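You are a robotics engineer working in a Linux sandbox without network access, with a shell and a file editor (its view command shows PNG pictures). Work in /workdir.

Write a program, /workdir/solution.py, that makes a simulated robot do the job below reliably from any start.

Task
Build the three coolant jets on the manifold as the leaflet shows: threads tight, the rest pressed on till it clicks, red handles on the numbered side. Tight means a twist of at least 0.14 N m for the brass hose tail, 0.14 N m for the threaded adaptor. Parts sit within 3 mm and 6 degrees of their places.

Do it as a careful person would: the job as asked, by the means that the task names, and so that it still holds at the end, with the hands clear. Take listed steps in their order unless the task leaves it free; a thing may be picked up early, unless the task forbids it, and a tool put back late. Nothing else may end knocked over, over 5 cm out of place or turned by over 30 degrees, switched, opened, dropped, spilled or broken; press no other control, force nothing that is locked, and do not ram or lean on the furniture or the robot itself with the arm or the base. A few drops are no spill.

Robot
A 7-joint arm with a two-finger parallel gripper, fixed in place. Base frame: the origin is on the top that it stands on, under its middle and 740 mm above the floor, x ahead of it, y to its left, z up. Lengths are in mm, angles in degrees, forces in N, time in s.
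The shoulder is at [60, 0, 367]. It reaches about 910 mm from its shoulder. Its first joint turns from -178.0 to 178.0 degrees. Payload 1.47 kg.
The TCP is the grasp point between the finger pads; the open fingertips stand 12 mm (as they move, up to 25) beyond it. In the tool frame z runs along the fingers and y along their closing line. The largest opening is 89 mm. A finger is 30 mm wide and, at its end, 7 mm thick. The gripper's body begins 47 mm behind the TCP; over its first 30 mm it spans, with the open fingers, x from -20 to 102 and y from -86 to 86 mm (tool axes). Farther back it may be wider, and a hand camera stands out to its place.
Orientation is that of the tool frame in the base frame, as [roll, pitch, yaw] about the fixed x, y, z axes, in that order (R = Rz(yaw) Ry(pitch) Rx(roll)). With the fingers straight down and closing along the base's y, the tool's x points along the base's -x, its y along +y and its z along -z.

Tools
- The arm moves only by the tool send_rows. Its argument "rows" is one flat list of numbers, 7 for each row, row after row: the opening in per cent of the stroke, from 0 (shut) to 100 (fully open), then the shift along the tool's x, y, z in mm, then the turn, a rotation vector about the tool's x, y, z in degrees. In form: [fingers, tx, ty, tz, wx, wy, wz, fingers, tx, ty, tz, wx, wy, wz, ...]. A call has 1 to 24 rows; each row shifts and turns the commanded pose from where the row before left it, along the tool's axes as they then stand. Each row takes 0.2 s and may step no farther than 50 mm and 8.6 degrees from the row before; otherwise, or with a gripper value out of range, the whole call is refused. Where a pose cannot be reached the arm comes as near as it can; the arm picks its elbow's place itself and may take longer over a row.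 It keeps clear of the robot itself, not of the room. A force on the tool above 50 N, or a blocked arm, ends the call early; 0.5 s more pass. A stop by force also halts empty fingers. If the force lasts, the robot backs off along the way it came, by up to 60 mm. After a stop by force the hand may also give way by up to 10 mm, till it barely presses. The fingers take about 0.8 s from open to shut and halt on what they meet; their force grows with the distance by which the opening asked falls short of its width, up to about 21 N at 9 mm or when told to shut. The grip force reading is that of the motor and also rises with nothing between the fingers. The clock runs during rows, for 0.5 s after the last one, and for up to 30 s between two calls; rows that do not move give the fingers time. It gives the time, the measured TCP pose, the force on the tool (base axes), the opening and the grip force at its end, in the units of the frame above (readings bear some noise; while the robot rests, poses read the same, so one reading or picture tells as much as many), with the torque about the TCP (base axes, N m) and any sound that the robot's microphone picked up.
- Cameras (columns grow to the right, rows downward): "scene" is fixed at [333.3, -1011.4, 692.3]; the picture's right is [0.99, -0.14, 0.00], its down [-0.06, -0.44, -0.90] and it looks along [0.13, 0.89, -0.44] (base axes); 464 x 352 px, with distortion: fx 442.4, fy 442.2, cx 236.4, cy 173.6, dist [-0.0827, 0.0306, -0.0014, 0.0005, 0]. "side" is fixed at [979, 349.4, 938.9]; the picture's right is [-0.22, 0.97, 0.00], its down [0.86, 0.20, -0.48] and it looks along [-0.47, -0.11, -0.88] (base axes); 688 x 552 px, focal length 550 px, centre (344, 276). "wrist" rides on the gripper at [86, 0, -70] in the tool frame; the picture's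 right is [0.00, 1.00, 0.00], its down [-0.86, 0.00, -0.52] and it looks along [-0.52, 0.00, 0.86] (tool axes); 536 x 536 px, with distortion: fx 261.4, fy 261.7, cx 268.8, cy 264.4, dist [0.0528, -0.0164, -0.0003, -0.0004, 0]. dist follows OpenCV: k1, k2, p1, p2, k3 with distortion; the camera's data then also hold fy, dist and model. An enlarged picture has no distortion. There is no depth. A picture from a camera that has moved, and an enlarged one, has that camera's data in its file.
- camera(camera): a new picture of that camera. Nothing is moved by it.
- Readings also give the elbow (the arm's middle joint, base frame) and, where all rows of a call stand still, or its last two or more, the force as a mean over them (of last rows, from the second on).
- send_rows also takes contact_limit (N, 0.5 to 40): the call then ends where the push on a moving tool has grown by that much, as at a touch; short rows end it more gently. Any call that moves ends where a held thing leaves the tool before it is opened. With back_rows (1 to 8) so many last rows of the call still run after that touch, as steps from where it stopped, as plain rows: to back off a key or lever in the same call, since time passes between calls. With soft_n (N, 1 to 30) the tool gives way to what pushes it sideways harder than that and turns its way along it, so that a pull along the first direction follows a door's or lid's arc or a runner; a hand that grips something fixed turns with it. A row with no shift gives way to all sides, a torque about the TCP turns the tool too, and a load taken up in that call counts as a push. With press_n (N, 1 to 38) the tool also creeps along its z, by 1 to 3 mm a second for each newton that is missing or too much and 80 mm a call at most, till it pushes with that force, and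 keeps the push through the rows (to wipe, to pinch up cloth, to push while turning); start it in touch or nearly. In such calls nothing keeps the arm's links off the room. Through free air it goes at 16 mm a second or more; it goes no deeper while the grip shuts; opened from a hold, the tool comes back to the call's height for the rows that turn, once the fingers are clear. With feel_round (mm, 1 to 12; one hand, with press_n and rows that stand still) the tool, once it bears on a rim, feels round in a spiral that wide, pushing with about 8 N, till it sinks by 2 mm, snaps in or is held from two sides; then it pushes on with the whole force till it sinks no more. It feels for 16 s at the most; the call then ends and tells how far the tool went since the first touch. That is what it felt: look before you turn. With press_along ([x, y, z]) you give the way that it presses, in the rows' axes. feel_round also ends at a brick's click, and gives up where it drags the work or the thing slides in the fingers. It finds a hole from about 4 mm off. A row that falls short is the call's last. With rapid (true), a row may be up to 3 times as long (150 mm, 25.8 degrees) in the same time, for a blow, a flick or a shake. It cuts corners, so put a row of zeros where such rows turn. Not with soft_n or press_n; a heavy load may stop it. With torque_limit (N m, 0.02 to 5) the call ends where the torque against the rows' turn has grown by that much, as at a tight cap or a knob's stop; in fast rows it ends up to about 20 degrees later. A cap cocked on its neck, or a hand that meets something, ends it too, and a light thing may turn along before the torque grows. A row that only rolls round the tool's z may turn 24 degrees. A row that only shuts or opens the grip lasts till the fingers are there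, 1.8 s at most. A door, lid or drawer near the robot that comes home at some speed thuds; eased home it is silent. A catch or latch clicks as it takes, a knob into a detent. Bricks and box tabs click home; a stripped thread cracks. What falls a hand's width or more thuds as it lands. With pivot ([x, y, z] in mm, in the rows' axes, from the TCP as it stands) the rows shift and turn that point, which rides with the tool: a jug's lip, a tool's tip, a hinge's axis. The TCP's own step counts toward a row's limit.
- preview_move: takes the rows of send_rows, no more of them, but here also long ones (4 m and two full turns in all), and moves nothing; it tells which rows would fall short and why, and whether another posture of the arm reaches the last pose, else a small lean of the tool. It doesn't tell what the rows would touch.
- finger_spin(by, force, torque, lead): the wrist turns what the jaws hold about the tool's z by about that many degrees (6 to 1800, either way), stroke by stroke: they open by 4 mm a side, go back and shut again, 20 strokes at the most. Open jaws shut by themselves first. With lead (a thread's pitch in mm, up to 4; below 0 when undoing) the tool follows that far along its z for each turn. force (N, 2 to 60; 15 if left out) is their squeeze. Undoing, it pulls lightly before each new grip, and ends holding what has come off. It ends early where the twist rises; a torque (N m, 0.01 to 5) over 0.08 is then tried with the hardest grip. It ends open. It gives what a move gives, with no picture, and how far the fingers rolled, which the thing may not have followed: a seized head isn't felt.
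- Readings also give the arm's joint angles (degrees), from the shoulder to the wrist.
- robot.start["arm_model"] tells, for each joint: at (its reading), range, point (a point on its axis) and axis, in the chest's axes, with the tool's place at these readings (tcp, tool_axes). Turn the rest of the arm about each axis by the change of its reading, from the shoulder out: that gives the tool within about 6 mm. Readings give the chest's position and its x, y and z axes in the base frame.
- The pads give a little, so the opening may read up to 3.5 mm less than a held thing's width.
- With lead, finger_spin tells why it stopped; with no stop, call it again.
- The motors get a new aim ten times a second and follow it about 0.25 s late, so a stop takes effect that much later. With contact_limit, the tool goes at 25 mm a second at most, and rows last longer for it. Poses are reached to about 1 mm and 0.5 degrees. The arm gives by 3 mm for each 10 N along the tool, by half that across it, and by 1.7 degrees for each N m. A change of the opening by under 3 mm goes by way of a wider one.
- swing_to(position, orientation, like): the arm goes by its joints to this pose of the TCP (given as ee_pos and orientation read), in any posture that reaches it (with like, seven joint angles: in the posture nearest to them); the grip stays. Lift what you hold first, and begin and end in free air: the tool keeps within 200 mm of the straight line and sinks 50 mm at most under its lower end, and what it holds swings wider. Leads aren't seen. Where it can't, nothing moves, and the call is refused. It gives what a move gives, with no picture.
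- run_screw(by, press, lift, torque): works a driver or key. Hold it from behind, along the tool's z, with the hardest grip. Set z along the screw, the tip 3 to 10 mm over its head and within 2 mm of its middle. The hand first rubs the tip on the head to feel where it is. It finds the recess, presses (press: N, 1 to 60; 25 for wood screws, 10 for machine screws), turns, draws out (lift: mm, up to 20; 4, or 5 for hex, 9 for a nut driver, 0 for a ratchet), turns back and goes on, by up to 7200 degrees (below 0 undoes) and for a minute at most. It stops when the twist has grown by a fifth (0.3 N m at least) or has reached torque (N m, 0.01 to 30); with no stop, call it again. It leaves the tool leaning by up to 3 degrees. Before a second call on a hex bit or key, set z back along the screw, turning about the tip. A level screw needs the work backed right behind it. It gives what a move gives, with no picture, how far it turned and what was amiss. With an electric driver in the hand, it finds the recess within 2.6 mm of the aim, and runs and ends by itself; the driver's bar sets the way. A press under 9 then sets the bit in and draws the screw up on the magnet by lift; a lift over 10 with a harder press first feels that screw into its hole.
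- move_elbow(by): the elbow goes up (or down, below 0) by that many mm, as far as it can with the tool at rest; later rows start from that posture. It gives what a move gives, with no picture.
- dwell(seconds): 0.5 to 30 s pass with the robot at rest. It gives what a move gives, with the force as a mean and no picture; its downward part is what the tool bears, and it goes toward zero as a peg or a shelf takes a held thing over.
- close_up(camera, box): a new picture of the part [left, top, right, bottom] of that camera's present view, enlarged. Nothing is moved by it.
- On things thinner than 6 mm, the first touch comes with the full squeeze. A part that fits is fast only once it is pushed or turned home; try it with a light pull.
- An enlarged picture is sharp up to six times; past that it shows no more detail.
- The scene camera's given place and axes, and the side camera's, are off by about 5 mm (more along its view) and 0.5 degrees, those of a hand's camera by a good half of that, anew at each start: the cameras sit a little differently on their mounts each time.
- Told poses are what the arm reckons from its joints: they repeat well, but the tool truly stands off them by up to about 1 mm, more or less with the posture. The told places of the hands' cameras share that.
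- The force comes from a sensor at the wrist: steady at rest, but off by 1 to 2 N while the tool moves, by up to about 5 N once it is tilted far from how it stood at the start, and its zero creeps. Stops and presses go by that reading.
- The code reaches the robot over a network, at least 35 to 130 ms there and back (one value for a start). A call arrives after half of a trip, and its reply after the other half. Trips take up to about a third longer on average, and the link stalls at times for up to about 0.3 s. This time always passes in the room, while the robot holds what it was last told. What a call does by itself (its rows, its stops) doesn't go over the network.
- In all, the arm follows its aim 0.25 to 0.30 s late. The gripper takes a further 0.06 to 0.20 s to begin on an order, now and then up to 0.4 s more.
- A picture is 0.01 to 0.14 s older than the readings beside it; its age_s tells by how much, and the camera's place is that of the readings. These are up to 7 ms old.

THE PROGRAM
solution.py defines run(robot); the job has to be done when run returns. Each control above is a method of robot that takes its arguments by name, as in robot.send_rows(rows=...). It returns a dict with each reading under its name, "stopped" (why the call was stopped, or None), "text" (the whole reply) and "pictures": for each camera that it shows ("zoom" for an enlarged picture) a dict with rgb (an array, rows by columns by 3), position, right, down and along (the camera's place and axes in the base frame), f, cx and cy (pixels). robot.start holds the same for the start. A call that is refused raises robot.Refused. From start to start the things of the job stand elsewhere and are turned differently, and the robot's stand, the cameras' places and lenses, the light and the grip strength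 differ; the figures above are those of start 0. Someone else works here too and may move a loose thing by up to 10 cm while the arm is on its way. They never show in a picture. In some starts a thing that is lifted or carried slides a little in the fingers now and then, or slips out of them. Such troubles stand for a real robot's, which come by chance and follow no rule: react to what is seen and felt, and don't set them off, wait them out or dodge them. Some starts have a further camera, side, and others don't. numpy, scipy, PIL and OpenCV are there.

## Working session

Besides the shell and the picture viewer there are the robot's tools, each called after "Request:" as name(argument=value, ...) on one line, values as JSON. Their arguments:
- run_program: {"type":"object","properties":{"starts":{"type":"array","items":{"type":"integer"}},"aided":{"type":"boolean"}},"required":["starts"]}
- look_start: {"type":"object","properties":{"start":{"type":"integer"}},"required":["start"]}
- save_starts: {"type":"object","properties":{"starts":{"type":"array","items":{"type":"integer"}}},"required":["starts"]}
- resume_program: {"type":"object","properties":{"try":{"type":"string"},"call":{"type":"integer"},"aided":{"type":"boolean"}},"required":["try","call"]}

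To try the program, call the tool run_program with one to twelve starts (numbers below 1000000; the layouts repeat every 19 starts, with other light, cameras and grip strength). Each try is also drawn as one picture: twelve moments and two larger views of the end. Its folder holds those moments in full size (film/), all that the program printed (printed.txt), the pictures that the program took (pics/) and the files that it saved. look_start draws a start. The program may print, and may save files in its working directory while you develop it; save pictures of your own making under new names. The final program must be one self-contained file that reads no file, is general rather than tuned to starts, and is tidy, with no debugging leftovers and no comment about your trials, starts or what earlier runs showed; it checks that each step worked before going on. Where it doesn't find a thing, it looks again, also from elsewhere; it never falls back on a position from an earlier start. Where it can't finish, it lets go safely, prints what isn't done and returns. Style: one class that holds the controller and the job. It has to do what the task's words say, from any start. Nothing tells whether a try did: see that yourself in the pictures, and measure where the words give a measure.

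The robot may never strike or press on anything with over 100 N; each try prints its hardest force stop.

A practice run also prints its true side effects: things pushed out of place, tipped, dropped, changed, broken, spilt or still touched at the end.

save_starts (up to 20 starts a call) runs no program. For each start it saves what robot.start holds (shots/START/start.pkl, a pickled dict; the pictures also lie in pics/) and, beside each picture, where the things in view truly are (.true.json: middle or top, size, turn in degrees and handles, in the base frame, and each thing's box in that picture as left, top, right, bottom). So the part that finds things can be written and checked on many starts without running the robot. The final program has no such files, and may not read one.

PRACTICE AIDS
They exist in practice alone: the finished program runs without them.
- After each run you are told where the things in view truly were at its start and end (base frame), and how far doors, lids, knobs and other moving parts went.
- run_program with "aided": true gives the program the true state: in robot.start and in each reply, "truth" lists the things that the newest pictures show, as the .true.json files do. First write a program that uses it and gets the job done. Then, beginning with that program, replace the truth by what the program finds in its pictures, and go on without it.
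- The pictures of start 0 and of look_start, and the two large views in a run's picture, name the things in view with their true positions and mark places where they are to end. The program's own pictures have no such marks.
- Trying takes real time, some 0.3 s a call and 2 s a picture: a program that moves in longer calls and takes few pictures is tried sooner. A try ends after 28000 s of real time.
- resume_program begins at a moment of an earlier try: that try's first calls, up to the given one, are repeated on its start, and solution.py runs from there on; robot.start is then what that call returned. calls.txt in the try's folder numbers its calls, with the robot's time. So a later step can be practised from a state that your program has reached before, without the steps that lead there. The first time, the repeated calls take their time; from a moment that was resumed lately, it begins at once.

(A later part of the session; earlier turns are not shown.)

View /workdir/m1.png

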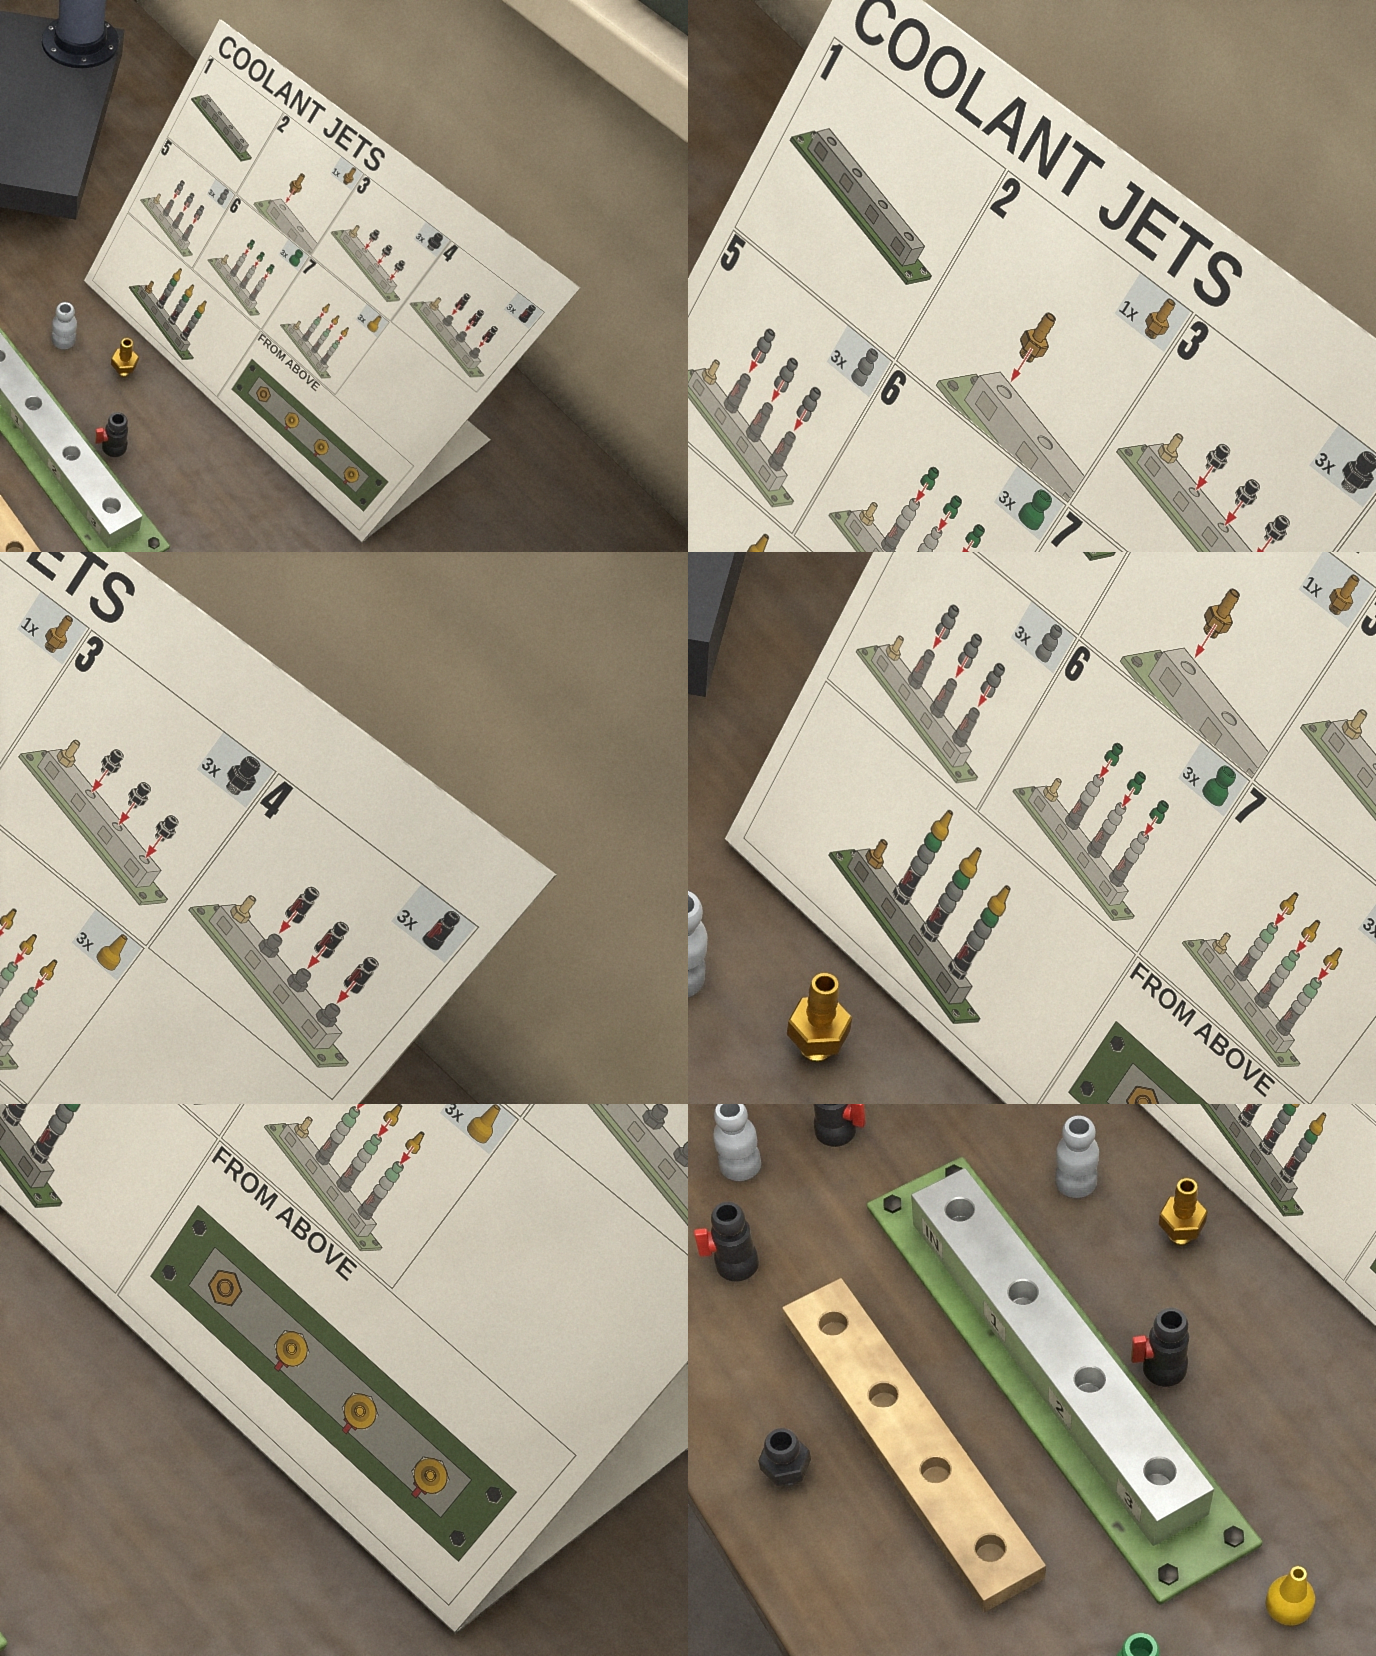

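```bash
cd /workdir; python3 -c "
import pickle,json,numpy as np
for i in range(19):
    th={}
    for c in ['scene','side','wrist']:
        for t in json.load(open(f'shots/{i}/pics/000_{c}.true.json'))['things']:
            th[(t['name'],tuple(t['centre']))]=t
    for t in th.values():
        if t['foot_top_z'][0]!=0 or t['tilt']!=0: print(i,t)
"

```

```text
1 {'name': 'threaded adaptor', 'centre': [341.0, 76.0, 24.0], 'size': [25.0, 29.0, 36.0], 'yaw': 0.0, 'tilt': 0, 'foot_top_z': [6.0, 43.0], 'box': [373, 48, 407, 82]}
8 {'name': 'brass hose tail', 'centre': [605.0, 307.0, 12.0], 'size': [25.0, 29.0, 46.0], 'yaw': 133.0, 'tilt': 95, 'foot_top_z': [-9.0, 32.0], 'box': [273, 259, 297, 280]}
12 {'name': 'threaded adaptor', 'centre': [470.0, 284.0, 24.0], 'size': [25.0, 29.0, 36.0], 'yaw': -133.0, 'tilt': 0, 'foot_top_z': [6.0, 43.0], 'box': [436, 183, 470, 209]}
15 {'name': 'threaded adaptor', 'centre': [525.0, -134.0, 24.0], 'size': [25.0, 29.0, 36.0], 'yaw': -111.0, 'tilt': 0, 'foot_top_z': [6.0, 43.0], 'box': [198, 200, 216, 220]}
```

Request:
look_start(start=8)

```text
time: 0.0
ee_pos: [454.4, 279.4, 309.8]
orientation: [-179.9, 0.0, 179.8]
ft_force: [0.0, 0.0, 0.0]
ft_torque: [0.0, 0.0, 0.0]
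finger_gap: 88.9
gripper_force: 0.0
joint angles: [24.8, 3.7, 10.8, 115.6, -0.8, 60.9, -143.8]
elbow: [120.1, 38.1, 656.1]
chest position: [-0.1, 0.0, 367.2]
chest axes: [[1.0, 0.0002, 0.0], [-0.0002, 1.0, 0.0], [0.0, 0.0, 1.0]]
pictures: runs/003_start8/pics/000_scene.png, runs/003_start8/pics/000_wrist.png, runs/003_start8/pics/000_side.png
```

```bash
cd /workdir; python3 -c "
import cv2,numpy as np
a=cv2.imread('runs/003_start8/pics/000_side.png');b=cv2.imread('runs/003_start8/pics/000_wrist.png')
c=cv2.imread('shots/8/pics/000_wrist.png');d=cv2.imread('shots/1/pics/000_wrist.png');e=cv2.imread('shots/12/pics/000_wrist.png')
o=np.zeros((552+536,536*3,3),np.uint8);o[:552,:688]=a;o[:536,688:688+536]=b;o[552:]=np.hstack([c,d,e])
cv2.imwrite('m1.png',o)"

```

```text
(no output)
```

View /workdir/m1.png

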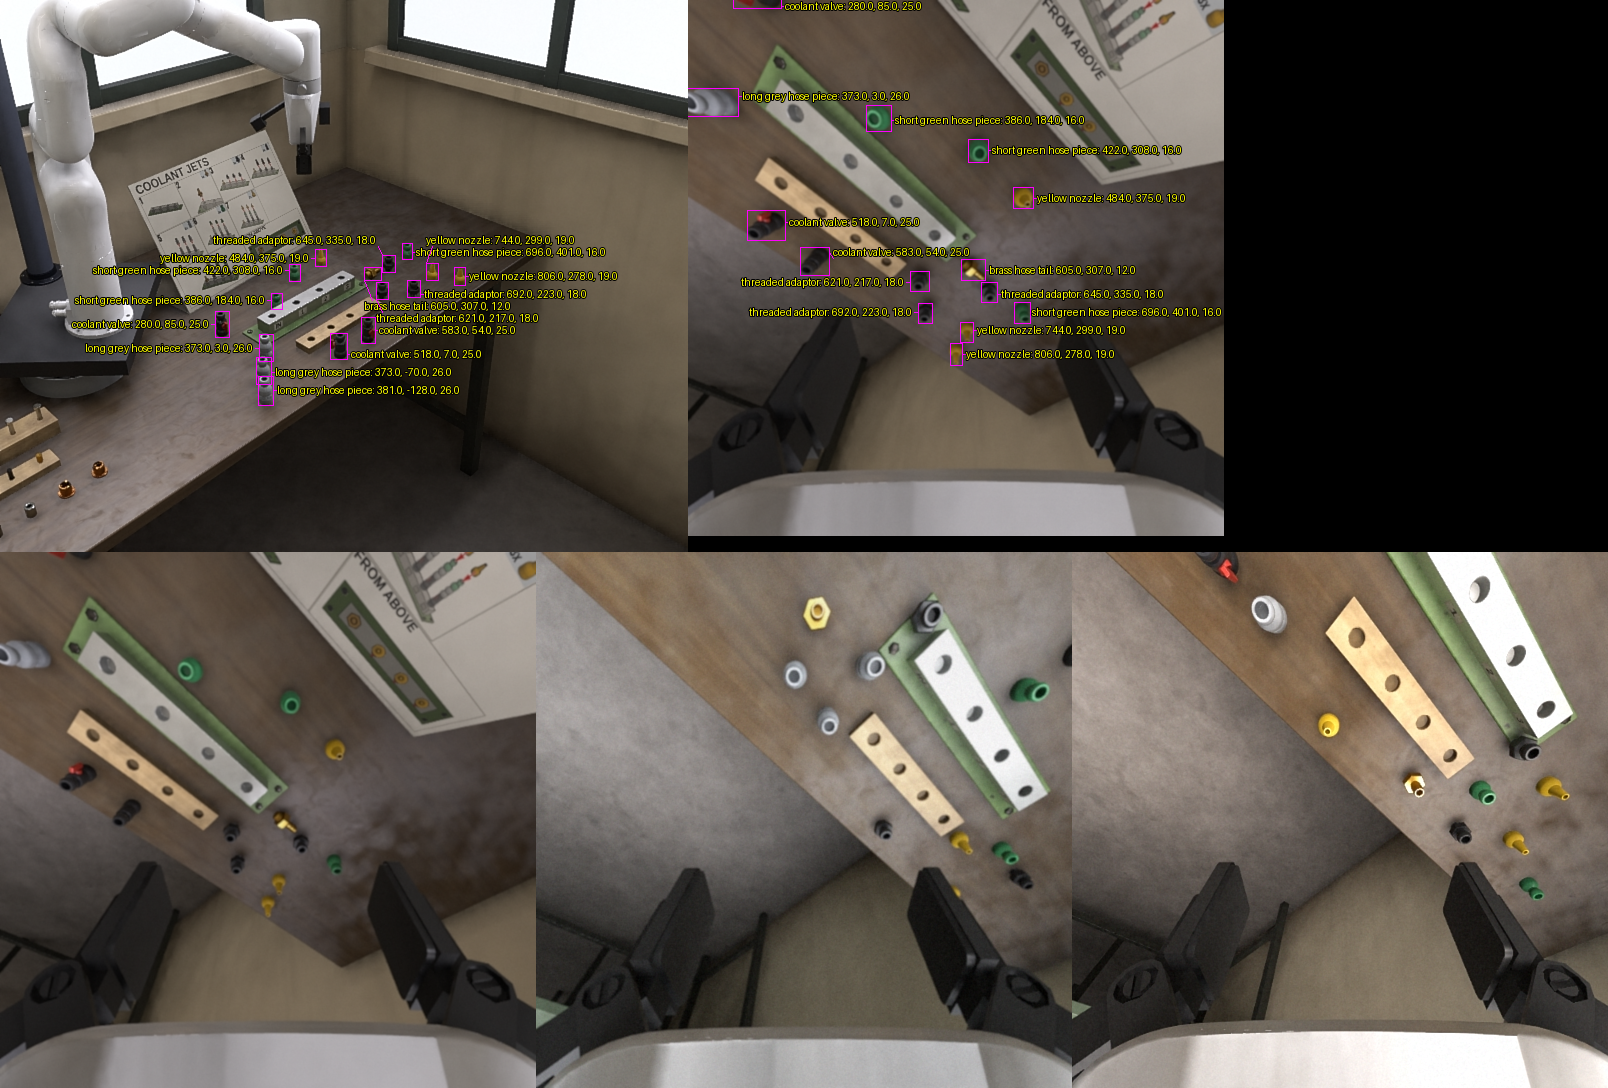

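```bash
mkdir -p /workdir/dev; cd /workdir; cat > dev/lib.py <<'EOF'
import numpy as np, time, pickle, os
from scipy.spatial.transform import Rotation as Rot
def rpy(o): return Rot.from_euler('xyz',o,degrees=True).as_matrix()
def torpy(R): return [float(v) for v in Rot.from_matrix(R).as_euler('xyz',degrees=True)]
def Rz(a): return Rot.from_euler('z',a,degrees=True).as_matrix()
def Ry(a): return Rot.from_euler('y',a,degrees=True).as_matrix()
def Rx(a): return Rot.from_euler('x',a,degrees=True).as_matrix()
DOWN=np.diag([-1.,1,-1])
def down(yaw,tilt=0): return Rz(yaw)@DOWN@Ry(tilt)
class Dev:
    def __init__(s,robot):
        s.r=robot; s.last=robot.start; s.grip=100; s.n=0
        s.truth={}
        s.upd(robot.start)
    def upd(s,r):
        if 'ee_pos' in r: s.last=r
        return r
    @property
    def p(s): return np.array(s.last['ee_pos'],float)
    @property
    def R(s): return rpy(s.last['orientation'])
    def rows(s,p,R,step=45,ang=8,grip=None):
        p0,R0=s.p,s.R
        if grip is not None: s.grip=grip
        rv=Rot.from_matrix(R0.T@R).as_rotvec()
        n=int(max(1,np.ceil(np.linalg.norm(p-p0)/step),np.ceil(np.degrees(np.linalg.norm(rv))/ang)))
        out=[];Rc=R0
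        for i in range(n):
            out.append([s.grip,*(Rc.T@(p-p0)/n),*np.degrees(rv/n)])
            Rc=Rc@Rot.from_rotvec(rv/n).as_matrix()
        return out
    def send(s,rows,**k):
        return s.upd(s.r.send_rows(rows=[float(v) for r in rows for v in r],**k))
    def move(s,p,R=None,step=45,ang=8,grip=None,**k):
        p=np.array(p,float); R=s.R if R is None else R
        rows=s.rows(p,R,step,ang,grip)
        for i in range(0,len(rows),24):
            r=s.send(rows[i:i+24],**k)
            if r['stopped']: print('STOP',r['stopped']); break
        return r
    def swing(s,p,R,like=None):
        k={} if like is None else {'like':[float(v) for v in like]}
        return s.upd(s.r.swing_to(position=[float(v) for v in p],orientation=torpy(R),**k))
    def hold(s,grip,n=1,**k):
        s.grip=grip
        return s.send([[grip,0,0,0,0,0,0]]*n,**k)
    def show(s,tag,r=None):
        r=r or s.last
        print(tag,'t',r.get('time'),'p',r.get('ee_pos'),r.get('orientation'),'F',r.get('ft_force'),'T',r.get('ft_torque'),'gap',r.get('finger_gap'),r.get('gripper_force'),'stop',r.get('stopped'),{k:v for k,v in r.items() if k not in('time','ee_pos','orientation','ft_force','ft_torque','finger_gap','gripper_force','stopped','text','pictures','truth','joint angles','elbow','chest position','chest axes','arm_model')})
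    def save(s,name,r):
        d={k:(dict(v) if k=='pictures' else v) for k,v in r.items()}
        d['pictures']={c:dict(p) for c,p in d['pictures'].items()}
        d['pose']=(s.p,s.R); d['gap']=s.last['finger_gap']
        pickle.dump(d,open(name+'.pkl','wb'))
EOF
cat > solution.py <<'EOF'
import sys,os,time
sys.path.insert(0,'/workdir/dev')
print(os.getcwd(), os.listdir('.'))
from lib import *
def run(robot):
    print([a for a in dir(robot) if not a.startswith('_')])
    d=Dev(robot)
    t=time.time(); r=d.move([458,100,300]); print(time.time()-t, r['text'], r.keys(), list(r['pictures'].keys()))
    t=time.time(); r=robot.camera(camera='wrist'); print(time.time()-t, r['text'], r.keys(), list(r['pictures'].keys()))
    print(r.get('truth'))
    for i in range(3):
        r=d.send([[100,0,0,0,0,0,0]]); d.show('still')
    r=d.send([[100,0,0,1,0,0,0]]); d.show('1mm')
    r=d.send([[100,0.3,0,0,0,0,0]]); d.show('.3mm')
    r=d.send([[100,0,0.3,0,0,0,0]]); d.show('.3mm')
    t=time.time(); r=robot.preview_move(rows=[100,300,0,250,0,0,0]); print(time.time()-t,r)
    t=time.time(); r=d.swing([450,200,250],down(25)); print(time.time()-t,r['text'])
    r=robot.camera(camera='wrist')
    r=robot.close_up(camera='wrist',box=[200,50,340,190]); print(r['text'],r.keys())
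    r=robot.dwell(seconds=0.5); print(r['text'])
    for g in (70,50,30,10,0,50):
        r=d.hold(g); d.show(g)
EOF
```

```text
(no output)
```

Request:
run_program(starts=[0], aided=true)

```text
start 0: the program ran to its end; ended at 18 s after 19 calls; force stops 0; side effects: none; picture: runs/004_start0/film.png
truly, at the start (base frame, mm): brass hose tail middle [272.0, 298.0, 23.0], turned -43.0 degrees; threaded adaptor middle [488.0, 112.0, 18.0], turned 27.0 degrees; threaded adaptor middle [224.0, -17.0, 18.0], turned 42.0 degrees; threaded adaptor middle [722.0, 423.0, 18.0], turned -60.0 degrees; coolant valve middle [372.0, 303.0, 25.0], turned 23.0 degrees; coolant valve middle [243.0, 76.0, 25.0], turned 172.0 degrees; coolant valve middle [357.0, 38.0, 25.0], turned 20.0 degrees; long grey hose piece middle [248.0, 228.0, 26.0], turned -33.0 degrees; long grey hose piece middle [164.0, -104.0, 26.0], turned -154.0 degrees; long grey hose piece middle [282.0, 21.0, 26.0], turned -132.0 degrees; short green hose piece middle [564.0, 328.0, 16.0], turned 102.0 degrees; short green hose piece middle [585.0, 448.0, 16.0], turned -13.0 degrees; short green hose piece middle [547.0, 551.0, 16.0], turned 122.0 degrees; yellow nozzle middle [506.0, 402.0, 19.0], turned 159.0 degrees; yellow nozzle middle [646.0, 463.0, 19.0], turned -15.0 degrees; yellow nozzle middle [671.0, 292.0, 19.0], turned 113.0 degrees
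truly, at the end (base frame, mm): brass hose tail middle [272.0, 298.0, 23.0], turned -43.0 degrees; threaded adaptor middle [488.0, 112.0, 18.0], turned 27.0 degrees; threaded adaptor middle [224.0, -17.0, 18.0], turned 42.0 degrees; threaded adaptor middle [722.0, 423.0, 18.0], turned -60.0 degrees; coolant valve middle [372.0, 303.0, 25.0], turned 23.0 degrees; coolant valve middle [243.0, 76.0, 25.0], turned 172.0 degrees; coolant valve middle [357.0, 38.0, 25.0], turned 20.0 degrees; long grey hose piece middle [248.0, 228.0, 26.0], turned -33.0 degrees; long grey hose piece middle [164.0, -104.0, 26.0], turned -154.0 degrees; long grey hose piece middle [282.0, 21.0, 26.0], turned -132.0 degrees; short green hose piece middle [564.0, 328.0, 16.0], turned 102.0 degrees; short green hose piece middle [585.0, 448.0, 16.0], turned -13.0 degrees; short green hose piece middle [547.0, 551.0, 16.0], turned 122.0 degrees; yellow nozzle middle [506.0, 402.0, 19.0], turned 159.0 degrees; yellow nozzle middle [646.0, 463.0, 19.0], turned -15.0 degrees; yellow nozzle middle [671.0, 292.0, 19.0], turned 113.0 degrees
}, {'name': 'yellow nozzle', 'centre': [646.0, 463.0, 19.0], 'size': [26.0, 25.0, 38.0], 'yaw': -15.0, 'tilt': 0, 'foot_top_z': [0.0, 38.0]}, {'name': 'yellow nozzle', 'centre': [671.0, 292.0, 19.0], 'size': [26.0, 25.0, 38.0], 'yaw': 113.0, 'tilt': 0, 'foot_top_z': [0.0, 38.0]}], 'pictures': {}}
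1.1433415412902832 time: 8.3
ee_pos: [450.0, 200.0, 249.6]
orientation: [-179.8, 0.0, -155.1]
ft_force: [0.3, -0.3, 0.2]
ft_torque: [0.04, 0.03, 0.0]
finger_gap: 88.9
gripper_force: 0.0
joint angles: [-71.7, -63.2, 80.1, 125.3, 62.4, 82.1, 137.8]
elbow: [28.0, 260.9, 507.1]
chest position: [0.0, 0.1, 367.1]
chest axes: [[1.0, 0.0, 0.0], [0.0, 1.0, 0.0], [0.0, 0.0, 1.0]]
3.86 times; it has an f, cx and cy of its own dict_keys(['stopped', 'text', '3.86 times; it has an f, cx and cy of its own', 'truth', 'pictures'])
time: 9.6
ee_pos: [450.0, 200.0, 249.6]
orientation: [-179.8, 0.0, -155.1]
ft_force: [0.3, -0.1, 0.2]
mean force: [0.25, -0.18, 0.15]
ft_torque: [0.02, 0.05, 0.0]
finger_gap: 88.9
gripper_force: 0.1
joint angles: [-71.7, -63.2, 80.1, 125.3, 62.4, 82.1, 137.8]
elbow: [28.0, 260.9, 507.1]
chest position: [0.0, 0.1, 367.1]
chest axes: [[1.0, 0.0, 0.0], [0.0, 1.0, 0.0], [0.0, 0.0, 1.0]]
70 t 11.6 p [449.9, 200.1, 249.4] [-179.8, 0.0, -155.1] F [0.2, -0.3, 0.0] T [0.05, 0.03, 0.0] gap 62.0 0.0 stop None {'mean force': [0.23, -0.35, 0.11], "joints allow a turn about the tool's z of": [40.0, -360.0]}
50 t 12.8 p [450.2, 200.0, 250.6] [-179.8, 0.0, -155.1] F [0.1, -0.6, -0.1] T [0.09, 0.01, 0.0] gap 44.9 0.1 stop None {'mean force': [0.11, -0.47, -0.04], "joints allow a turn about the tool's z of": [40.0, -360.0]}
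30 t 14.0 p [450.2, 200.0, 250.6] [-179.8, 0.0, -155.1] F [0.1, -0.5, -0.1] T [0.09, 0.01, 0.0] gap 26.9 0.0 stop None {'mean force': [0.15, -0.46, -0.09], "joints allow a turn about the tool's z of": [40.0, -360.0]}
10 t 15.2 p [450.2, 200.0, 250.6] [-179.8, 0.0, -155.1] F [0.2, -0.6, -0.2] T [0.08, 0.02, 0.0] gap 8.2 0.0 stop None {'mean force': [0.18, -0.49, -0.05], "joints allow a turn about the tool's z of": [40.0, -360.0]}
0 t 16.4 p [450.2, 200.0, 250.5] [-179.8, 0.0, -155.1] F [0.2, -0.7, 0.0] T [0.1, 0.03, 0.0] gap 0.0 17.5 stop None {'mean force': [0.18, -0.55, -0.01], "joints allow a turn about the tool's z of": [40.0, -360.0]}
50 t 17.9 p [450.2, 200.0, 250.5] [-179.8, 0.0, -155.1] F [0.3, -0.6, -0.1] T [0.09, 0.05, 0.0] gap 44.5 0.0 stop None {'mean force': [0.18, -0.56, -0.08], "joints allow a turn about the tool's z of": [40.0, -360.0]}
```

```bash
cd /workdir; cut -c1-420 runs/004_start0/printed.txt | head -36; cat runs/004_start0/calls.txt | tr '\n' ';'; ls runs/004_start0/pics runs/004_start0
```

```text
/workdir/runs/004_start0 ['.link', 'solution.py', 'printed.txt', 'pics']
['Refused', 'start']
0.8910248279571533 time: 1.4
ee_pos: [457.8, 100.2, 299.2]
orientation: [-179.7, 0.0, 179.9]
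ft_force: [0.4, -0.1, -0.2]
ft_torque: [0.02, 0.07, 0.0]
finger_gap: 88.9
gripper_force: 0.0
joint angles: [-79.9, -63.7, 70.4, 126.7, 57.4, 88.5, 149.3]
elbow: [63.9, 260.0, 512.9]
joints allow a turn about the tool's z of: [30.0, -360.0]
chest position: [0.0, 0.1, 367.1]
chest axes: [[1.0, 0.0, 0.0], [0.0, 1.0, 0.0], [0.0, 0.0, 1.0]] dict_keys(['stopped', 'text', 'time', 'ee_pos', 'orientation', 'ft_force', 'ft_torque', 'finger_gap', 'gripper_force', 'joint angles', 'elbow', "joints allow a turn about the tool's z of", 'chest position', 'chest axes', 'truth', 'pictures']) []
1.4059422016143799 taken dict_keys(['stopped', 'text', 'taken', 'truth', 'pictures']) ['wrist']
[{'name': 'brass hose tail', 'centre': [272.0, 298.0, 23.0], 'size': [25.0, 29.0, 46.0], 'yaw': -43.0, 'tilt': 0, 'foot_top_z': [0.0, 47.0]}, {'name': 'threaded adaptor', 'centre': [488.0, 112.0, 18.0], 'size': [25.0, 29.0, 36.0], 'yaw': 27.0, 'tilt': 0, 'foot_top_z': [0.0, 37.0]}, {'name': 'threaded adaptor', 'centre': [224.0, -17.0, 18.0], 'size': [25.0, 29.0, 36.0], 'yaw': 42.0, 'tilt': 0, 'foot_top_z': [0.0, 37.0
still t 2.3 p [458.0, 99.8, 299.6] [-180.0, 0.0, -180.0] F [0.2, -0.5, -0.2] T [0.08, 0.03, 0.0] gap 88.9 0.1 stop None {'mean force': [0.27, -0.47, -0.11], "joints allow a turn about the tool's z of": [30.0, -360.0]}
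still t 3.1 p [458.0, 99.8, 299.6] [-179.9, 0.0, -180.0] F [0.3, -0.4, -0.1] T [0.05, 0.05, 0.0] gap 88.9 0.1 stop None {'mean force': [0.22, -0.47, -0.11], "joints allow a turn about the tool's z of": [30.0, -360.0]}
still t 4.0 p [458.0, 99.8, 299.6] [-179.9, 0.0, -180.0] F [0.3, -0.5, -0.1] T [0.08, 0.03, 0.0] gap 88.9 0.2 stop None {'mean force': [0.27, -0.48, -0.12], "joints allow a turn about the tool's z of": [30.0, -360.0]}
1mm t 4.8 p [458.0, 99.6, 298.6] [-179.9, 0.0, -180.0] F [0.3, -0.5, -0.2] T [0.08, 0.04, 0.01] gap 88.9 0.0 stop None {"joints allow a turn about the tool's z of": [30.0, -360.0]}
.3mm t 5.6 p [458.0, 99.7, 298.7] [-179.9, 0.0, -180.0] F [0.3, -0.6, -0.2] T [0.08, 0.04, 0.0] gap 88.9 0.0 stop None {"joints allow a turn about the tool's z of": [30.0, -360.0]}
.3mm t 6.4 p [458.0, 99.7, 298.7] [-179.9, 0.0, -180.0] F [0.2, -0.4, -0.2] T [0.07, 0.03, 0.0] gap 88.9 0.1 stop None {"joints allow a turn about the tool's z of": [30.0, -360.0]}
0.38320159912109375 {'stopped': None, 'text': "would fall short: row 1 (row 1: the arm would meet the robot's body; short by 182.0 mm and 0.0 degrees; no clear posture reaches the last pose from here; it does with the tool turned by [0.0, 30.0, 0.0] degrees about the base axes)", 'would fall short': "row 1 (row 1: the arm would meet the robot's body; short by 182.0 mm and 0.0 degrees; no clear posture reaches the las
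1.1433415412902832 time: 8.3
ee_pos: [450.0, 200.0, 249.6]
orientation: [-179.8, 0.0, -155.1]
ft_force: [0.3, -0.3, 0.2]
ft_torque: [0.04, 0.03, 0.0]
finger_gap: 88.9
gripper_force: 0.0
joint angles: [-71.7, -63.2, 80.1, 125.3, 62.4, 82.1, 137.8]
elbow: [28.0, 260.9, 507.1]
chest position: [0.0, 0.1, 367.1]
chest axes: [[1.0, 0.0, 0.0], [0.0, 1.0, 0.0], [0.0, 0.0, 1.0]]
3.86 times; it has an f, cx and cy of its own dict_keys(['stopped', 'text', '3.86 times; it has an f, cx and cy of its own', 'truth', 'pictures'])
time: 9.6
1 1.4 s send_rows;2 1.5 s camera;3 2.3 s send_rows;4 3.1 s send_rows;5 4.0 s send_rows;6 4.8 s send_rows;7 5.6 s send_rows;8 6.4 s send_rows;9 6.5 s preview_move;10 8.3 s swing_to;11 8.4 s camera;12 8.5 s close_up;13 9.6 s dwell;14 11.6 s send_rows;15 12.8 s send_rows;16 14.0 s send_rows;17 15.2 s send_rows;18 16.4 s send_rows;19 17.9 s send_rows;runs/004_start0:
calls.txt
film
film.png
pics
printed.txt
solution.py

runs/004_start0/pics:
000_scene.json
000_scene.png
000_side.json
000_side.png
000_wrist.json
000_wrist.png
002_wrist.json
002_wrist.png
012_wrist.json
012_wrist.png
013_zoom.json
013_zoom.png
```

```bash
cd /workdir; cat >> dev/lib.py <<'EOF'
CAM=np.array([86.,0,-70])
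def proj(pic,P):
    d=np.asarray(P,float)-pic['position']
    x=d@pic['right']/(d@pic['along']); y=d@pic['down']/(d@pic['along'])
    if 'dist' in pic:
        k1,k2,p1,p2,k3=pic['dist']; r2=x*x+y*y; g=1+k1*r2+k2*r2*r2+k3*r2**3
        x,y=x*g+2*p1*x*y+p2*(r2+2*x*x), y*g+p1*(r2+2*y*y)+2*p2*x*y
    return np.stack([pic['cx']+pic['f']*x,pic['cy']+pic.get('fy',pic['f'])*y],-1)
def wristpic(d):
    w=dict(d.r.start['pictures']['wrist']); R0=rpy(d.r.start['orientation']); p0=np.array(d.r.start['ee_pos'])
    M=d.R@R0.T
    w['position']=d.p+M@(w['position']-p0)
    for k in('right','down','along'): w[k]=M@w[k]
    return w
def zoom(d,P,half,name=None):
    w=wristpic(d); c=proj(w,P); h=max(45,half*w['f']/((np.asarray(P)-w['position'])@w['along']))
    box=[int(np.clip(v,0,536)) for v in (c[0]-h,c[1]-h,c[0]+h,c[1]+h)]
    r=d.r.close_up(camera='wrist',box=box)
    if name: d.save(name,r)
    return r
def viewpose(T,dist,off,yaw,tilt):
    R=down(yaw,tilt); v=Rz(yaw)@np.array([np.sin(np.radians(off)),0,-np.cos(np.radians(off))])
    return np.array(T)-dist*v-R@CAM,R
EOF
cat > solution.py <<'EOF'
import sys
sys.path.insert(0,'/workdir/dev')
from lib import *
def run(robot):
    d=Dev(robot)
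    d.swing([450,200,250],down(25),like=[25,0,0,120,0,60,-150])
    for n,T,yaw in [('adaptor',[722,423,18],30),('nozzle',[671,292,19],-10),('green',[585,448,16],30),('valve',[357,38,25],-70+90),('valve2',[357,38,25],-70),('grey',[282,21,26],-20),('tail',[272,298,23],80)]:
        p,R=viewpose(T,230,66,yaw,-22)
        try:
            d.move([*d.p[:2],250]); d.swing([p[0],p[1],250],R,like=[25,0,0,120,0,60,-150]); d.move(p,R); d.hold(100)
            zoom(d,T,32,n)
        except robot.Refused as e: print(n,e)
    d.move([*d.p[:2],250])
EOF
```

```text
(no output)
```

Request:
run_program(starts=[0], aided=true)

```text
start 0: the program ran to its end; ended at 53 s after 34 calls; force stops 0; side effects: none; picture: runs/005_start0/film.png
truly, at the start (base frame, mm): brass hose tail middle [272.0, 298.0, 23.0], turned -43.0 degrees; threaded adaptor middle [488.0, 112.0, 18.0], turned 27.0 degrees; threaded adaptor middle [224.0, -17.0, 18.0], turned 42.0 degrees; threaded adaptor middle [722.0, 423.0, 18.0], turned -60.0 degrees; coolant valve middle [372.0, 303.0, 25.0], turned 23.0 degrees; coolant valve middle [243.0, 76.0, 25.0], turned 172.0 degrees; coolant valve middle [357.0, 38.0, 25.0], turned 20.0 degrees; long grey hose piece middle [248.0, 228.0, 26.0], turned -33.0 degrees; long grey hose piece middle [164.0, -104.0, 26.0], turned -154.0 degrees; long grey hose piece middle [282.0, 21.0, 26.0], turned -132.0 degrees; short green hose piece middle [564.0, 328.0, 16.0], turned 102.0 degrees; short green hose piece middle [585.0, 448.0, 16.0], turned -13.0 degrees; short green hose piece middle [547.0, 551.0, 16.0], turned 122.0 degrees; yellow nozzle middle [506.0, 402.0, 19.0], turned 159.0 degrees; yellow nozzle middle [646.0, 463.0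, 19.0], turned -15.0 degrees; yellow nozzle middle [671.0, 292.0, 19.0], turned 113.0 degrees
truly, at the end (base frame, mm): brass hose tail middle [272.0, 298.0, 23.0], turned -43.0 degrees; threaded adaptor middle [488.0, 112.0, 18.0], turned 27.0 degrees; threaded adaptor middle [224.0, -17.0, 18.0], turned 42.0 degrees; threaded adaptor middle [722.0, 423.0, 18.0], turned -60.0 degrees; coolant valve middle [372.0, 303.0, 25.0], turned 23.0 degrees; coolant valve middle [243.0, 76.0, 25.0], turned 172.0 degrees; coolant valve middle [357.0, 38.0, 25.0], turned 20.0 degrees; long grey hose piece middle [248.0, 228.0, 26.0], turned -33.0 degrees; long grey hose piece middle [164.0, -104.0, 26.0], turned -154.0 degrees; long grey hose piece middle [282.0, 21.0, 26.0], turned -132.0 degrees; short green hose piece middle [564.0, 328.0, 16.0], turned 102.0 degrees; short green hose piece middle [585.0, 448.0, 16.0], turned -13.0 degrees; short green hose piece middle [547.0, 551.0, 16.0], turned 122.0 degrees; yellow nozzle middle [506.0, 402.0, 19.0], turned 159.0 degrees; yellow nozzle middle [646.0, 463.0, 19.0], turned -15.0 degrees; yellow nozzle middle [671.0, 292.0, 19.0], turned 113.0 degrees
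grey it found no way there; nothing moved
```

```bash
cd /workdir; python3 -c "
import cv2,numpy as np,pickle
ims=[pickle.load(open(f'runs/005_start0/{n}.pkl','rb'))['pictures']['zoom']['rgb'][...,::-1] for n in ['adaptor','nozzle','green','valve','valve2','tail']]
cv2.imwrite('m1.png',np.vstack([np.hstack(ims[:3]),np.hstack(ims[3:])]))"

```

```text
(no output)
```

View /workdir/m1.png

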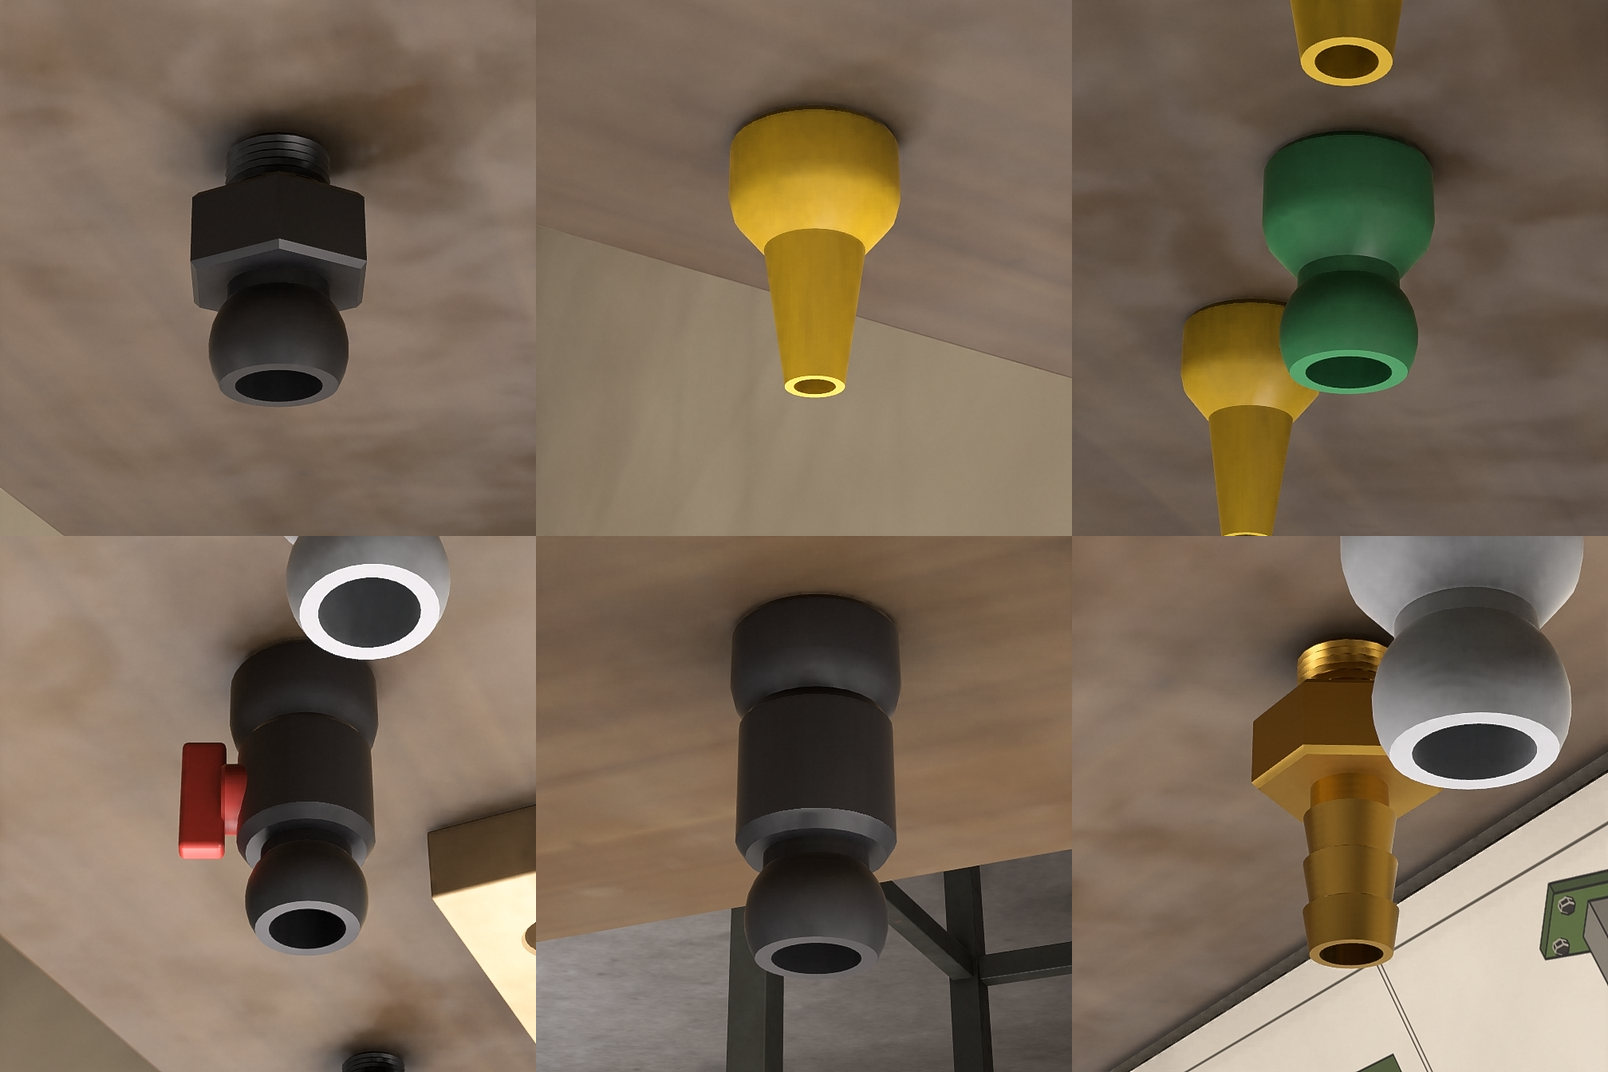

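```bash
cd /workdir; cat > dev/rect.py <<'EOF'
import sys; sys.path.insert(0,'/workdir/dev')
from lib import *
import cv2
def rect(pic,T,S=12,z0=-8,z1=60,w=24):
    T=np.array([T[0],T[1],0.]); v=T-pic['position']; v[2]=0; v/=np.linalg.norm(v); u=np.array([v[1],-v[0],0])
    a,z=np.meshgrid(np.arange(-w*S,w*S)/S,np.arange(z1*S,z0*S,-1)/S)
    P=T+a[...,None]*u+z[...,None]*np.array([0,0,1.])
    q=proj(pic,P).astype(np.float32)
    im=cv2.remap(pic['rgb'][...,::-1].copy(),q[...,0],q[...,1],cv2.INTER_LINEAR)
    im=(255*(im/255.)**.6).astype(np.uint8)
    o=im.copy()
    for k in range(-20,21,5): cv2.line(o,((k+w)*S,0),((k+w)*S,9999),(255,255,0),1)
    for k in range(0,z1,5): cv2.line(o,(0,(z1-k)*S),(9999,(z1-k)*S),(255,255,0),1); cv2.putText(im,str(k),(0,(z1-k)*S),0,.5,(0,0,255));cv2.putText(o,str(k),(0,(z1-k)*S),0,.5,(0,0,255))
    return cv2.addWeighted(im,.65,o,.35,0)
if __name__=='__main__':
    L=[('adaptor',[722,423]),('nozzle',[671,292]),('green',[585,448]),('valve',[357,38]),('valve2',[357,38]),('tail',[272,298])]
    ims=[rect(pickle.load(open(f'runs/005_start0/{n}.pkl','rb'))['pictures']['zoom'],T,S=10,z0=-7,z1=58) for n,T in L]
    cv2.imwrite('m1.png',np.vstack([np.hstack(ims[:3]),np.hstack(ims[3:])]))
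EOF
python3 dev/rect.py
```

```text
(no output)
```

View /workdir/m1.png

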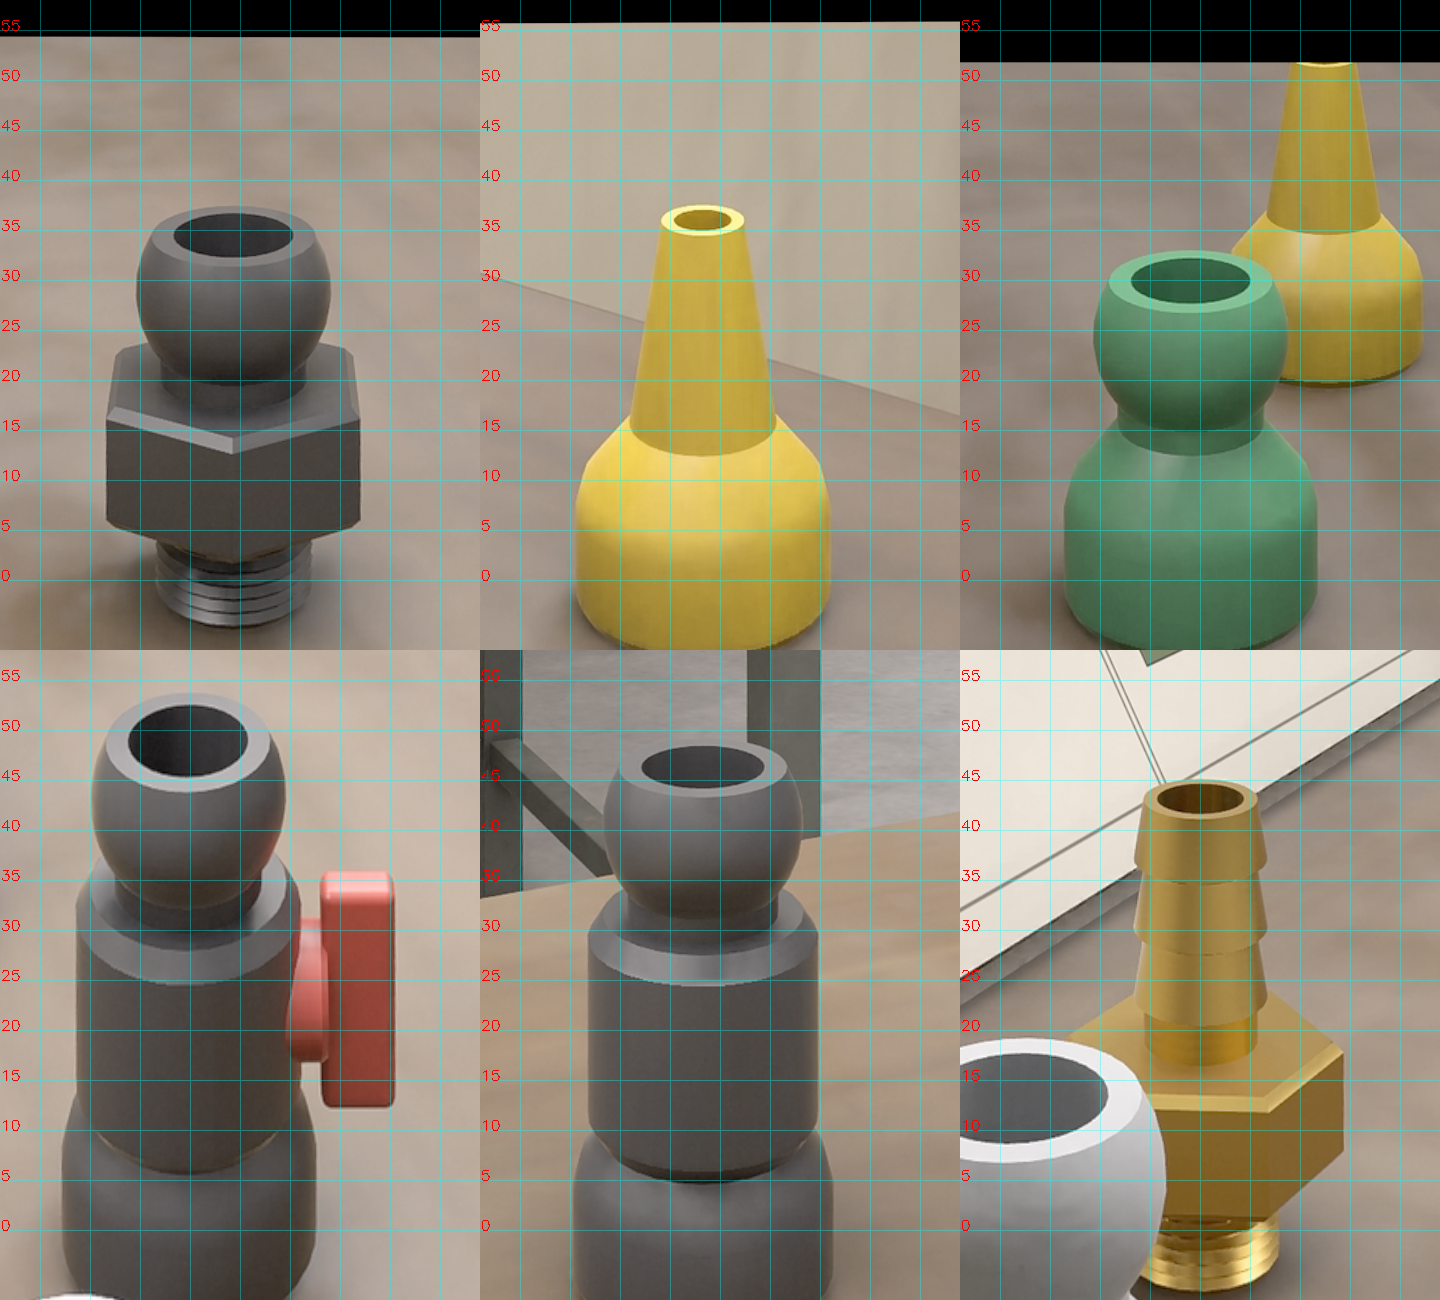

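```bash
cd /workdir; cat > solution.py <<'EOF'
import sys
sys.path.insert(0,'/workdir/dev')
from lib import *
def run(robot):
    d=Dev(robot)
    d.swing([450,200,250],down(25),like=[25,0,0,120,0,60,-150])
    M=[405,205,36]
    i=0
    for yaw,tilt,dist,off in [(135,0,260,25),(45,0,260,25),(-45,0,260,25),(135,20,380,10),(-45,20,380,10),(135,-15,260,55)]:
        p,R=viewpose(M,dist,off,yaw,tilt)
        try:
            d.move([*d.p[:2],250]); d.swing([p[0],p[1],max(250,p[2])],R,like=[25,0,0,120,0,60,-155-yaw+360*(yaw>25)]); d.move(p,R); d.hold(100)
            zoom(d,M,150,f'man{i}'); i+=1
        except robot.Refused as e: print(yaw,e)
    d.move([*d.p[:2],250])
    T=[248,228,26]
    p,R=viewpose(T,200,60,135,-15)
    d.swing([p[0],p[1],250],R); d.move(p,R); d.hold(100); zoom(d,T,36,'grey')
    d.move([*d.p[:2],250])
    d.swing([300,0,400],down(180,31)); d.save('stand',robot.camera(camera='wrist'))
    # gripper pictures for the scene camera
    sc=robot.start['pictures']['scene']
    for n,yaw,g in [('gx',-8,40),('gy',82,100),('gy2',82,40)]:
        d.swing([400,-450,330],down(yaw)); d.hold(g)
        c=proj(sc,d.p+[0,0,110]); h=125
        d.save(n,robot.close_up(camera='scene',box=[int(c[0]-h),int(max(0,c[1]-h)),int(c[0]+h),int(c[1]+h)]))
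EOF
```

```text
(no output)
```

Request:
run_program(starts=[0], aided=true)

```text
start 0: the program ran to its end; ended at 70 s after 48 calls; force stops 0; side effects: none; picture: runs/006_start0/film.png
truly, at the start (base frame, mm): brass hose tail middle [272.0, 298.0, 23.0], turned -43.0 degrees; threaded adaptor middle [488.0, 112.0, 18.0], turned 27.0 degrees; threaded adaptor middle [224.0, -17.0, 18.0], turned 42.0 degrees; threaded adaptor middle [722.0, 423.0, 18.0], turned -60.0 degrees; coolant valve middle [372.0, 303.0, 25.0], turned 23.0 degrees; coolant valve middle [243.0, 76.0, 25.0], turned 172.0 degrees; coolant valve middle [357.0, 38.0, 25.0], turned 20.0 degrees; long grey hose piece middle [248.0, 228.0, 26.0], turned -33.0 degrees; long grey hose piece middle [164.0, -104.0, 26.0], turned -154.0 degrees; long grey hose piece middle [282.0, 21.0, 26.0], turned -132.0 degrees; short green hose piece middle [564.0, 328.0, 16.0], turned 102.0 degrees; short green hose piece middle [585.0, 448.0, 16.0], turned -13.0 degrees; short green hose piece middle [547.0, 551.0, 16.0], turned 122.0 degrees; yellow nozzle middle [506.0, 402.0, 19.0], turned 159.0 degrees; yellow nozzle middle [646.0, 463.0, 19.0], turned -15.0 degrees; yellow nozzle middle [671.0, 292.0, 19.0], turned 113.0 degrees
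truly, at the end (base frame, mm): brass hose tail middle [272.0, 298.0, 23.0], turned -43.0 degrees; threaded adaptor middle [488.0, 112.0, 18.0], turned 27.0 degrees; threaded adaptor middle [224.0, -17.0, 18.0], turned 42.0 degrees; threaded adaptor middle [722.0, 423.0, 18.0], turned -60.0 degrees; coolant valve middle [372.0, 303.0, 25.0], turned 23.0 degrees; coolant valve middle [243.0, 76.0, 25.0], turned 172.0 degrees; coolant valve middle [357.0, 38.0, 25.0], turned 20.0 degrees; long grey hose piece middle [248.0, 228.0, 26.0], turned -33.0 degrees; long grey hose piece middle [164.0, -104.0, 26.0], turned -154.0 degrees; long grey hose piece middle [282.0, 21.0, 26.0], turned -132.0 degrees; short green hose piece middle [564.0, 328.0, 16.0], turned 102.0 degrees; short green hose piece middle [585.0, 448.0, 16.0], turned -13.0 degrees; short green hose piece middle [547.0, 551.0, 16.0], turned 122.0 degrees; yellow nozzle middle [506.0, 402.0, 19.0], turned 159.0 degrees; yellow nozzle middle [646.0, 463.0, 19.0], turned -15.0 degrees; yellow nozzle middle [671.0, 292.0, 19.0], turned 113.0 degrees
```

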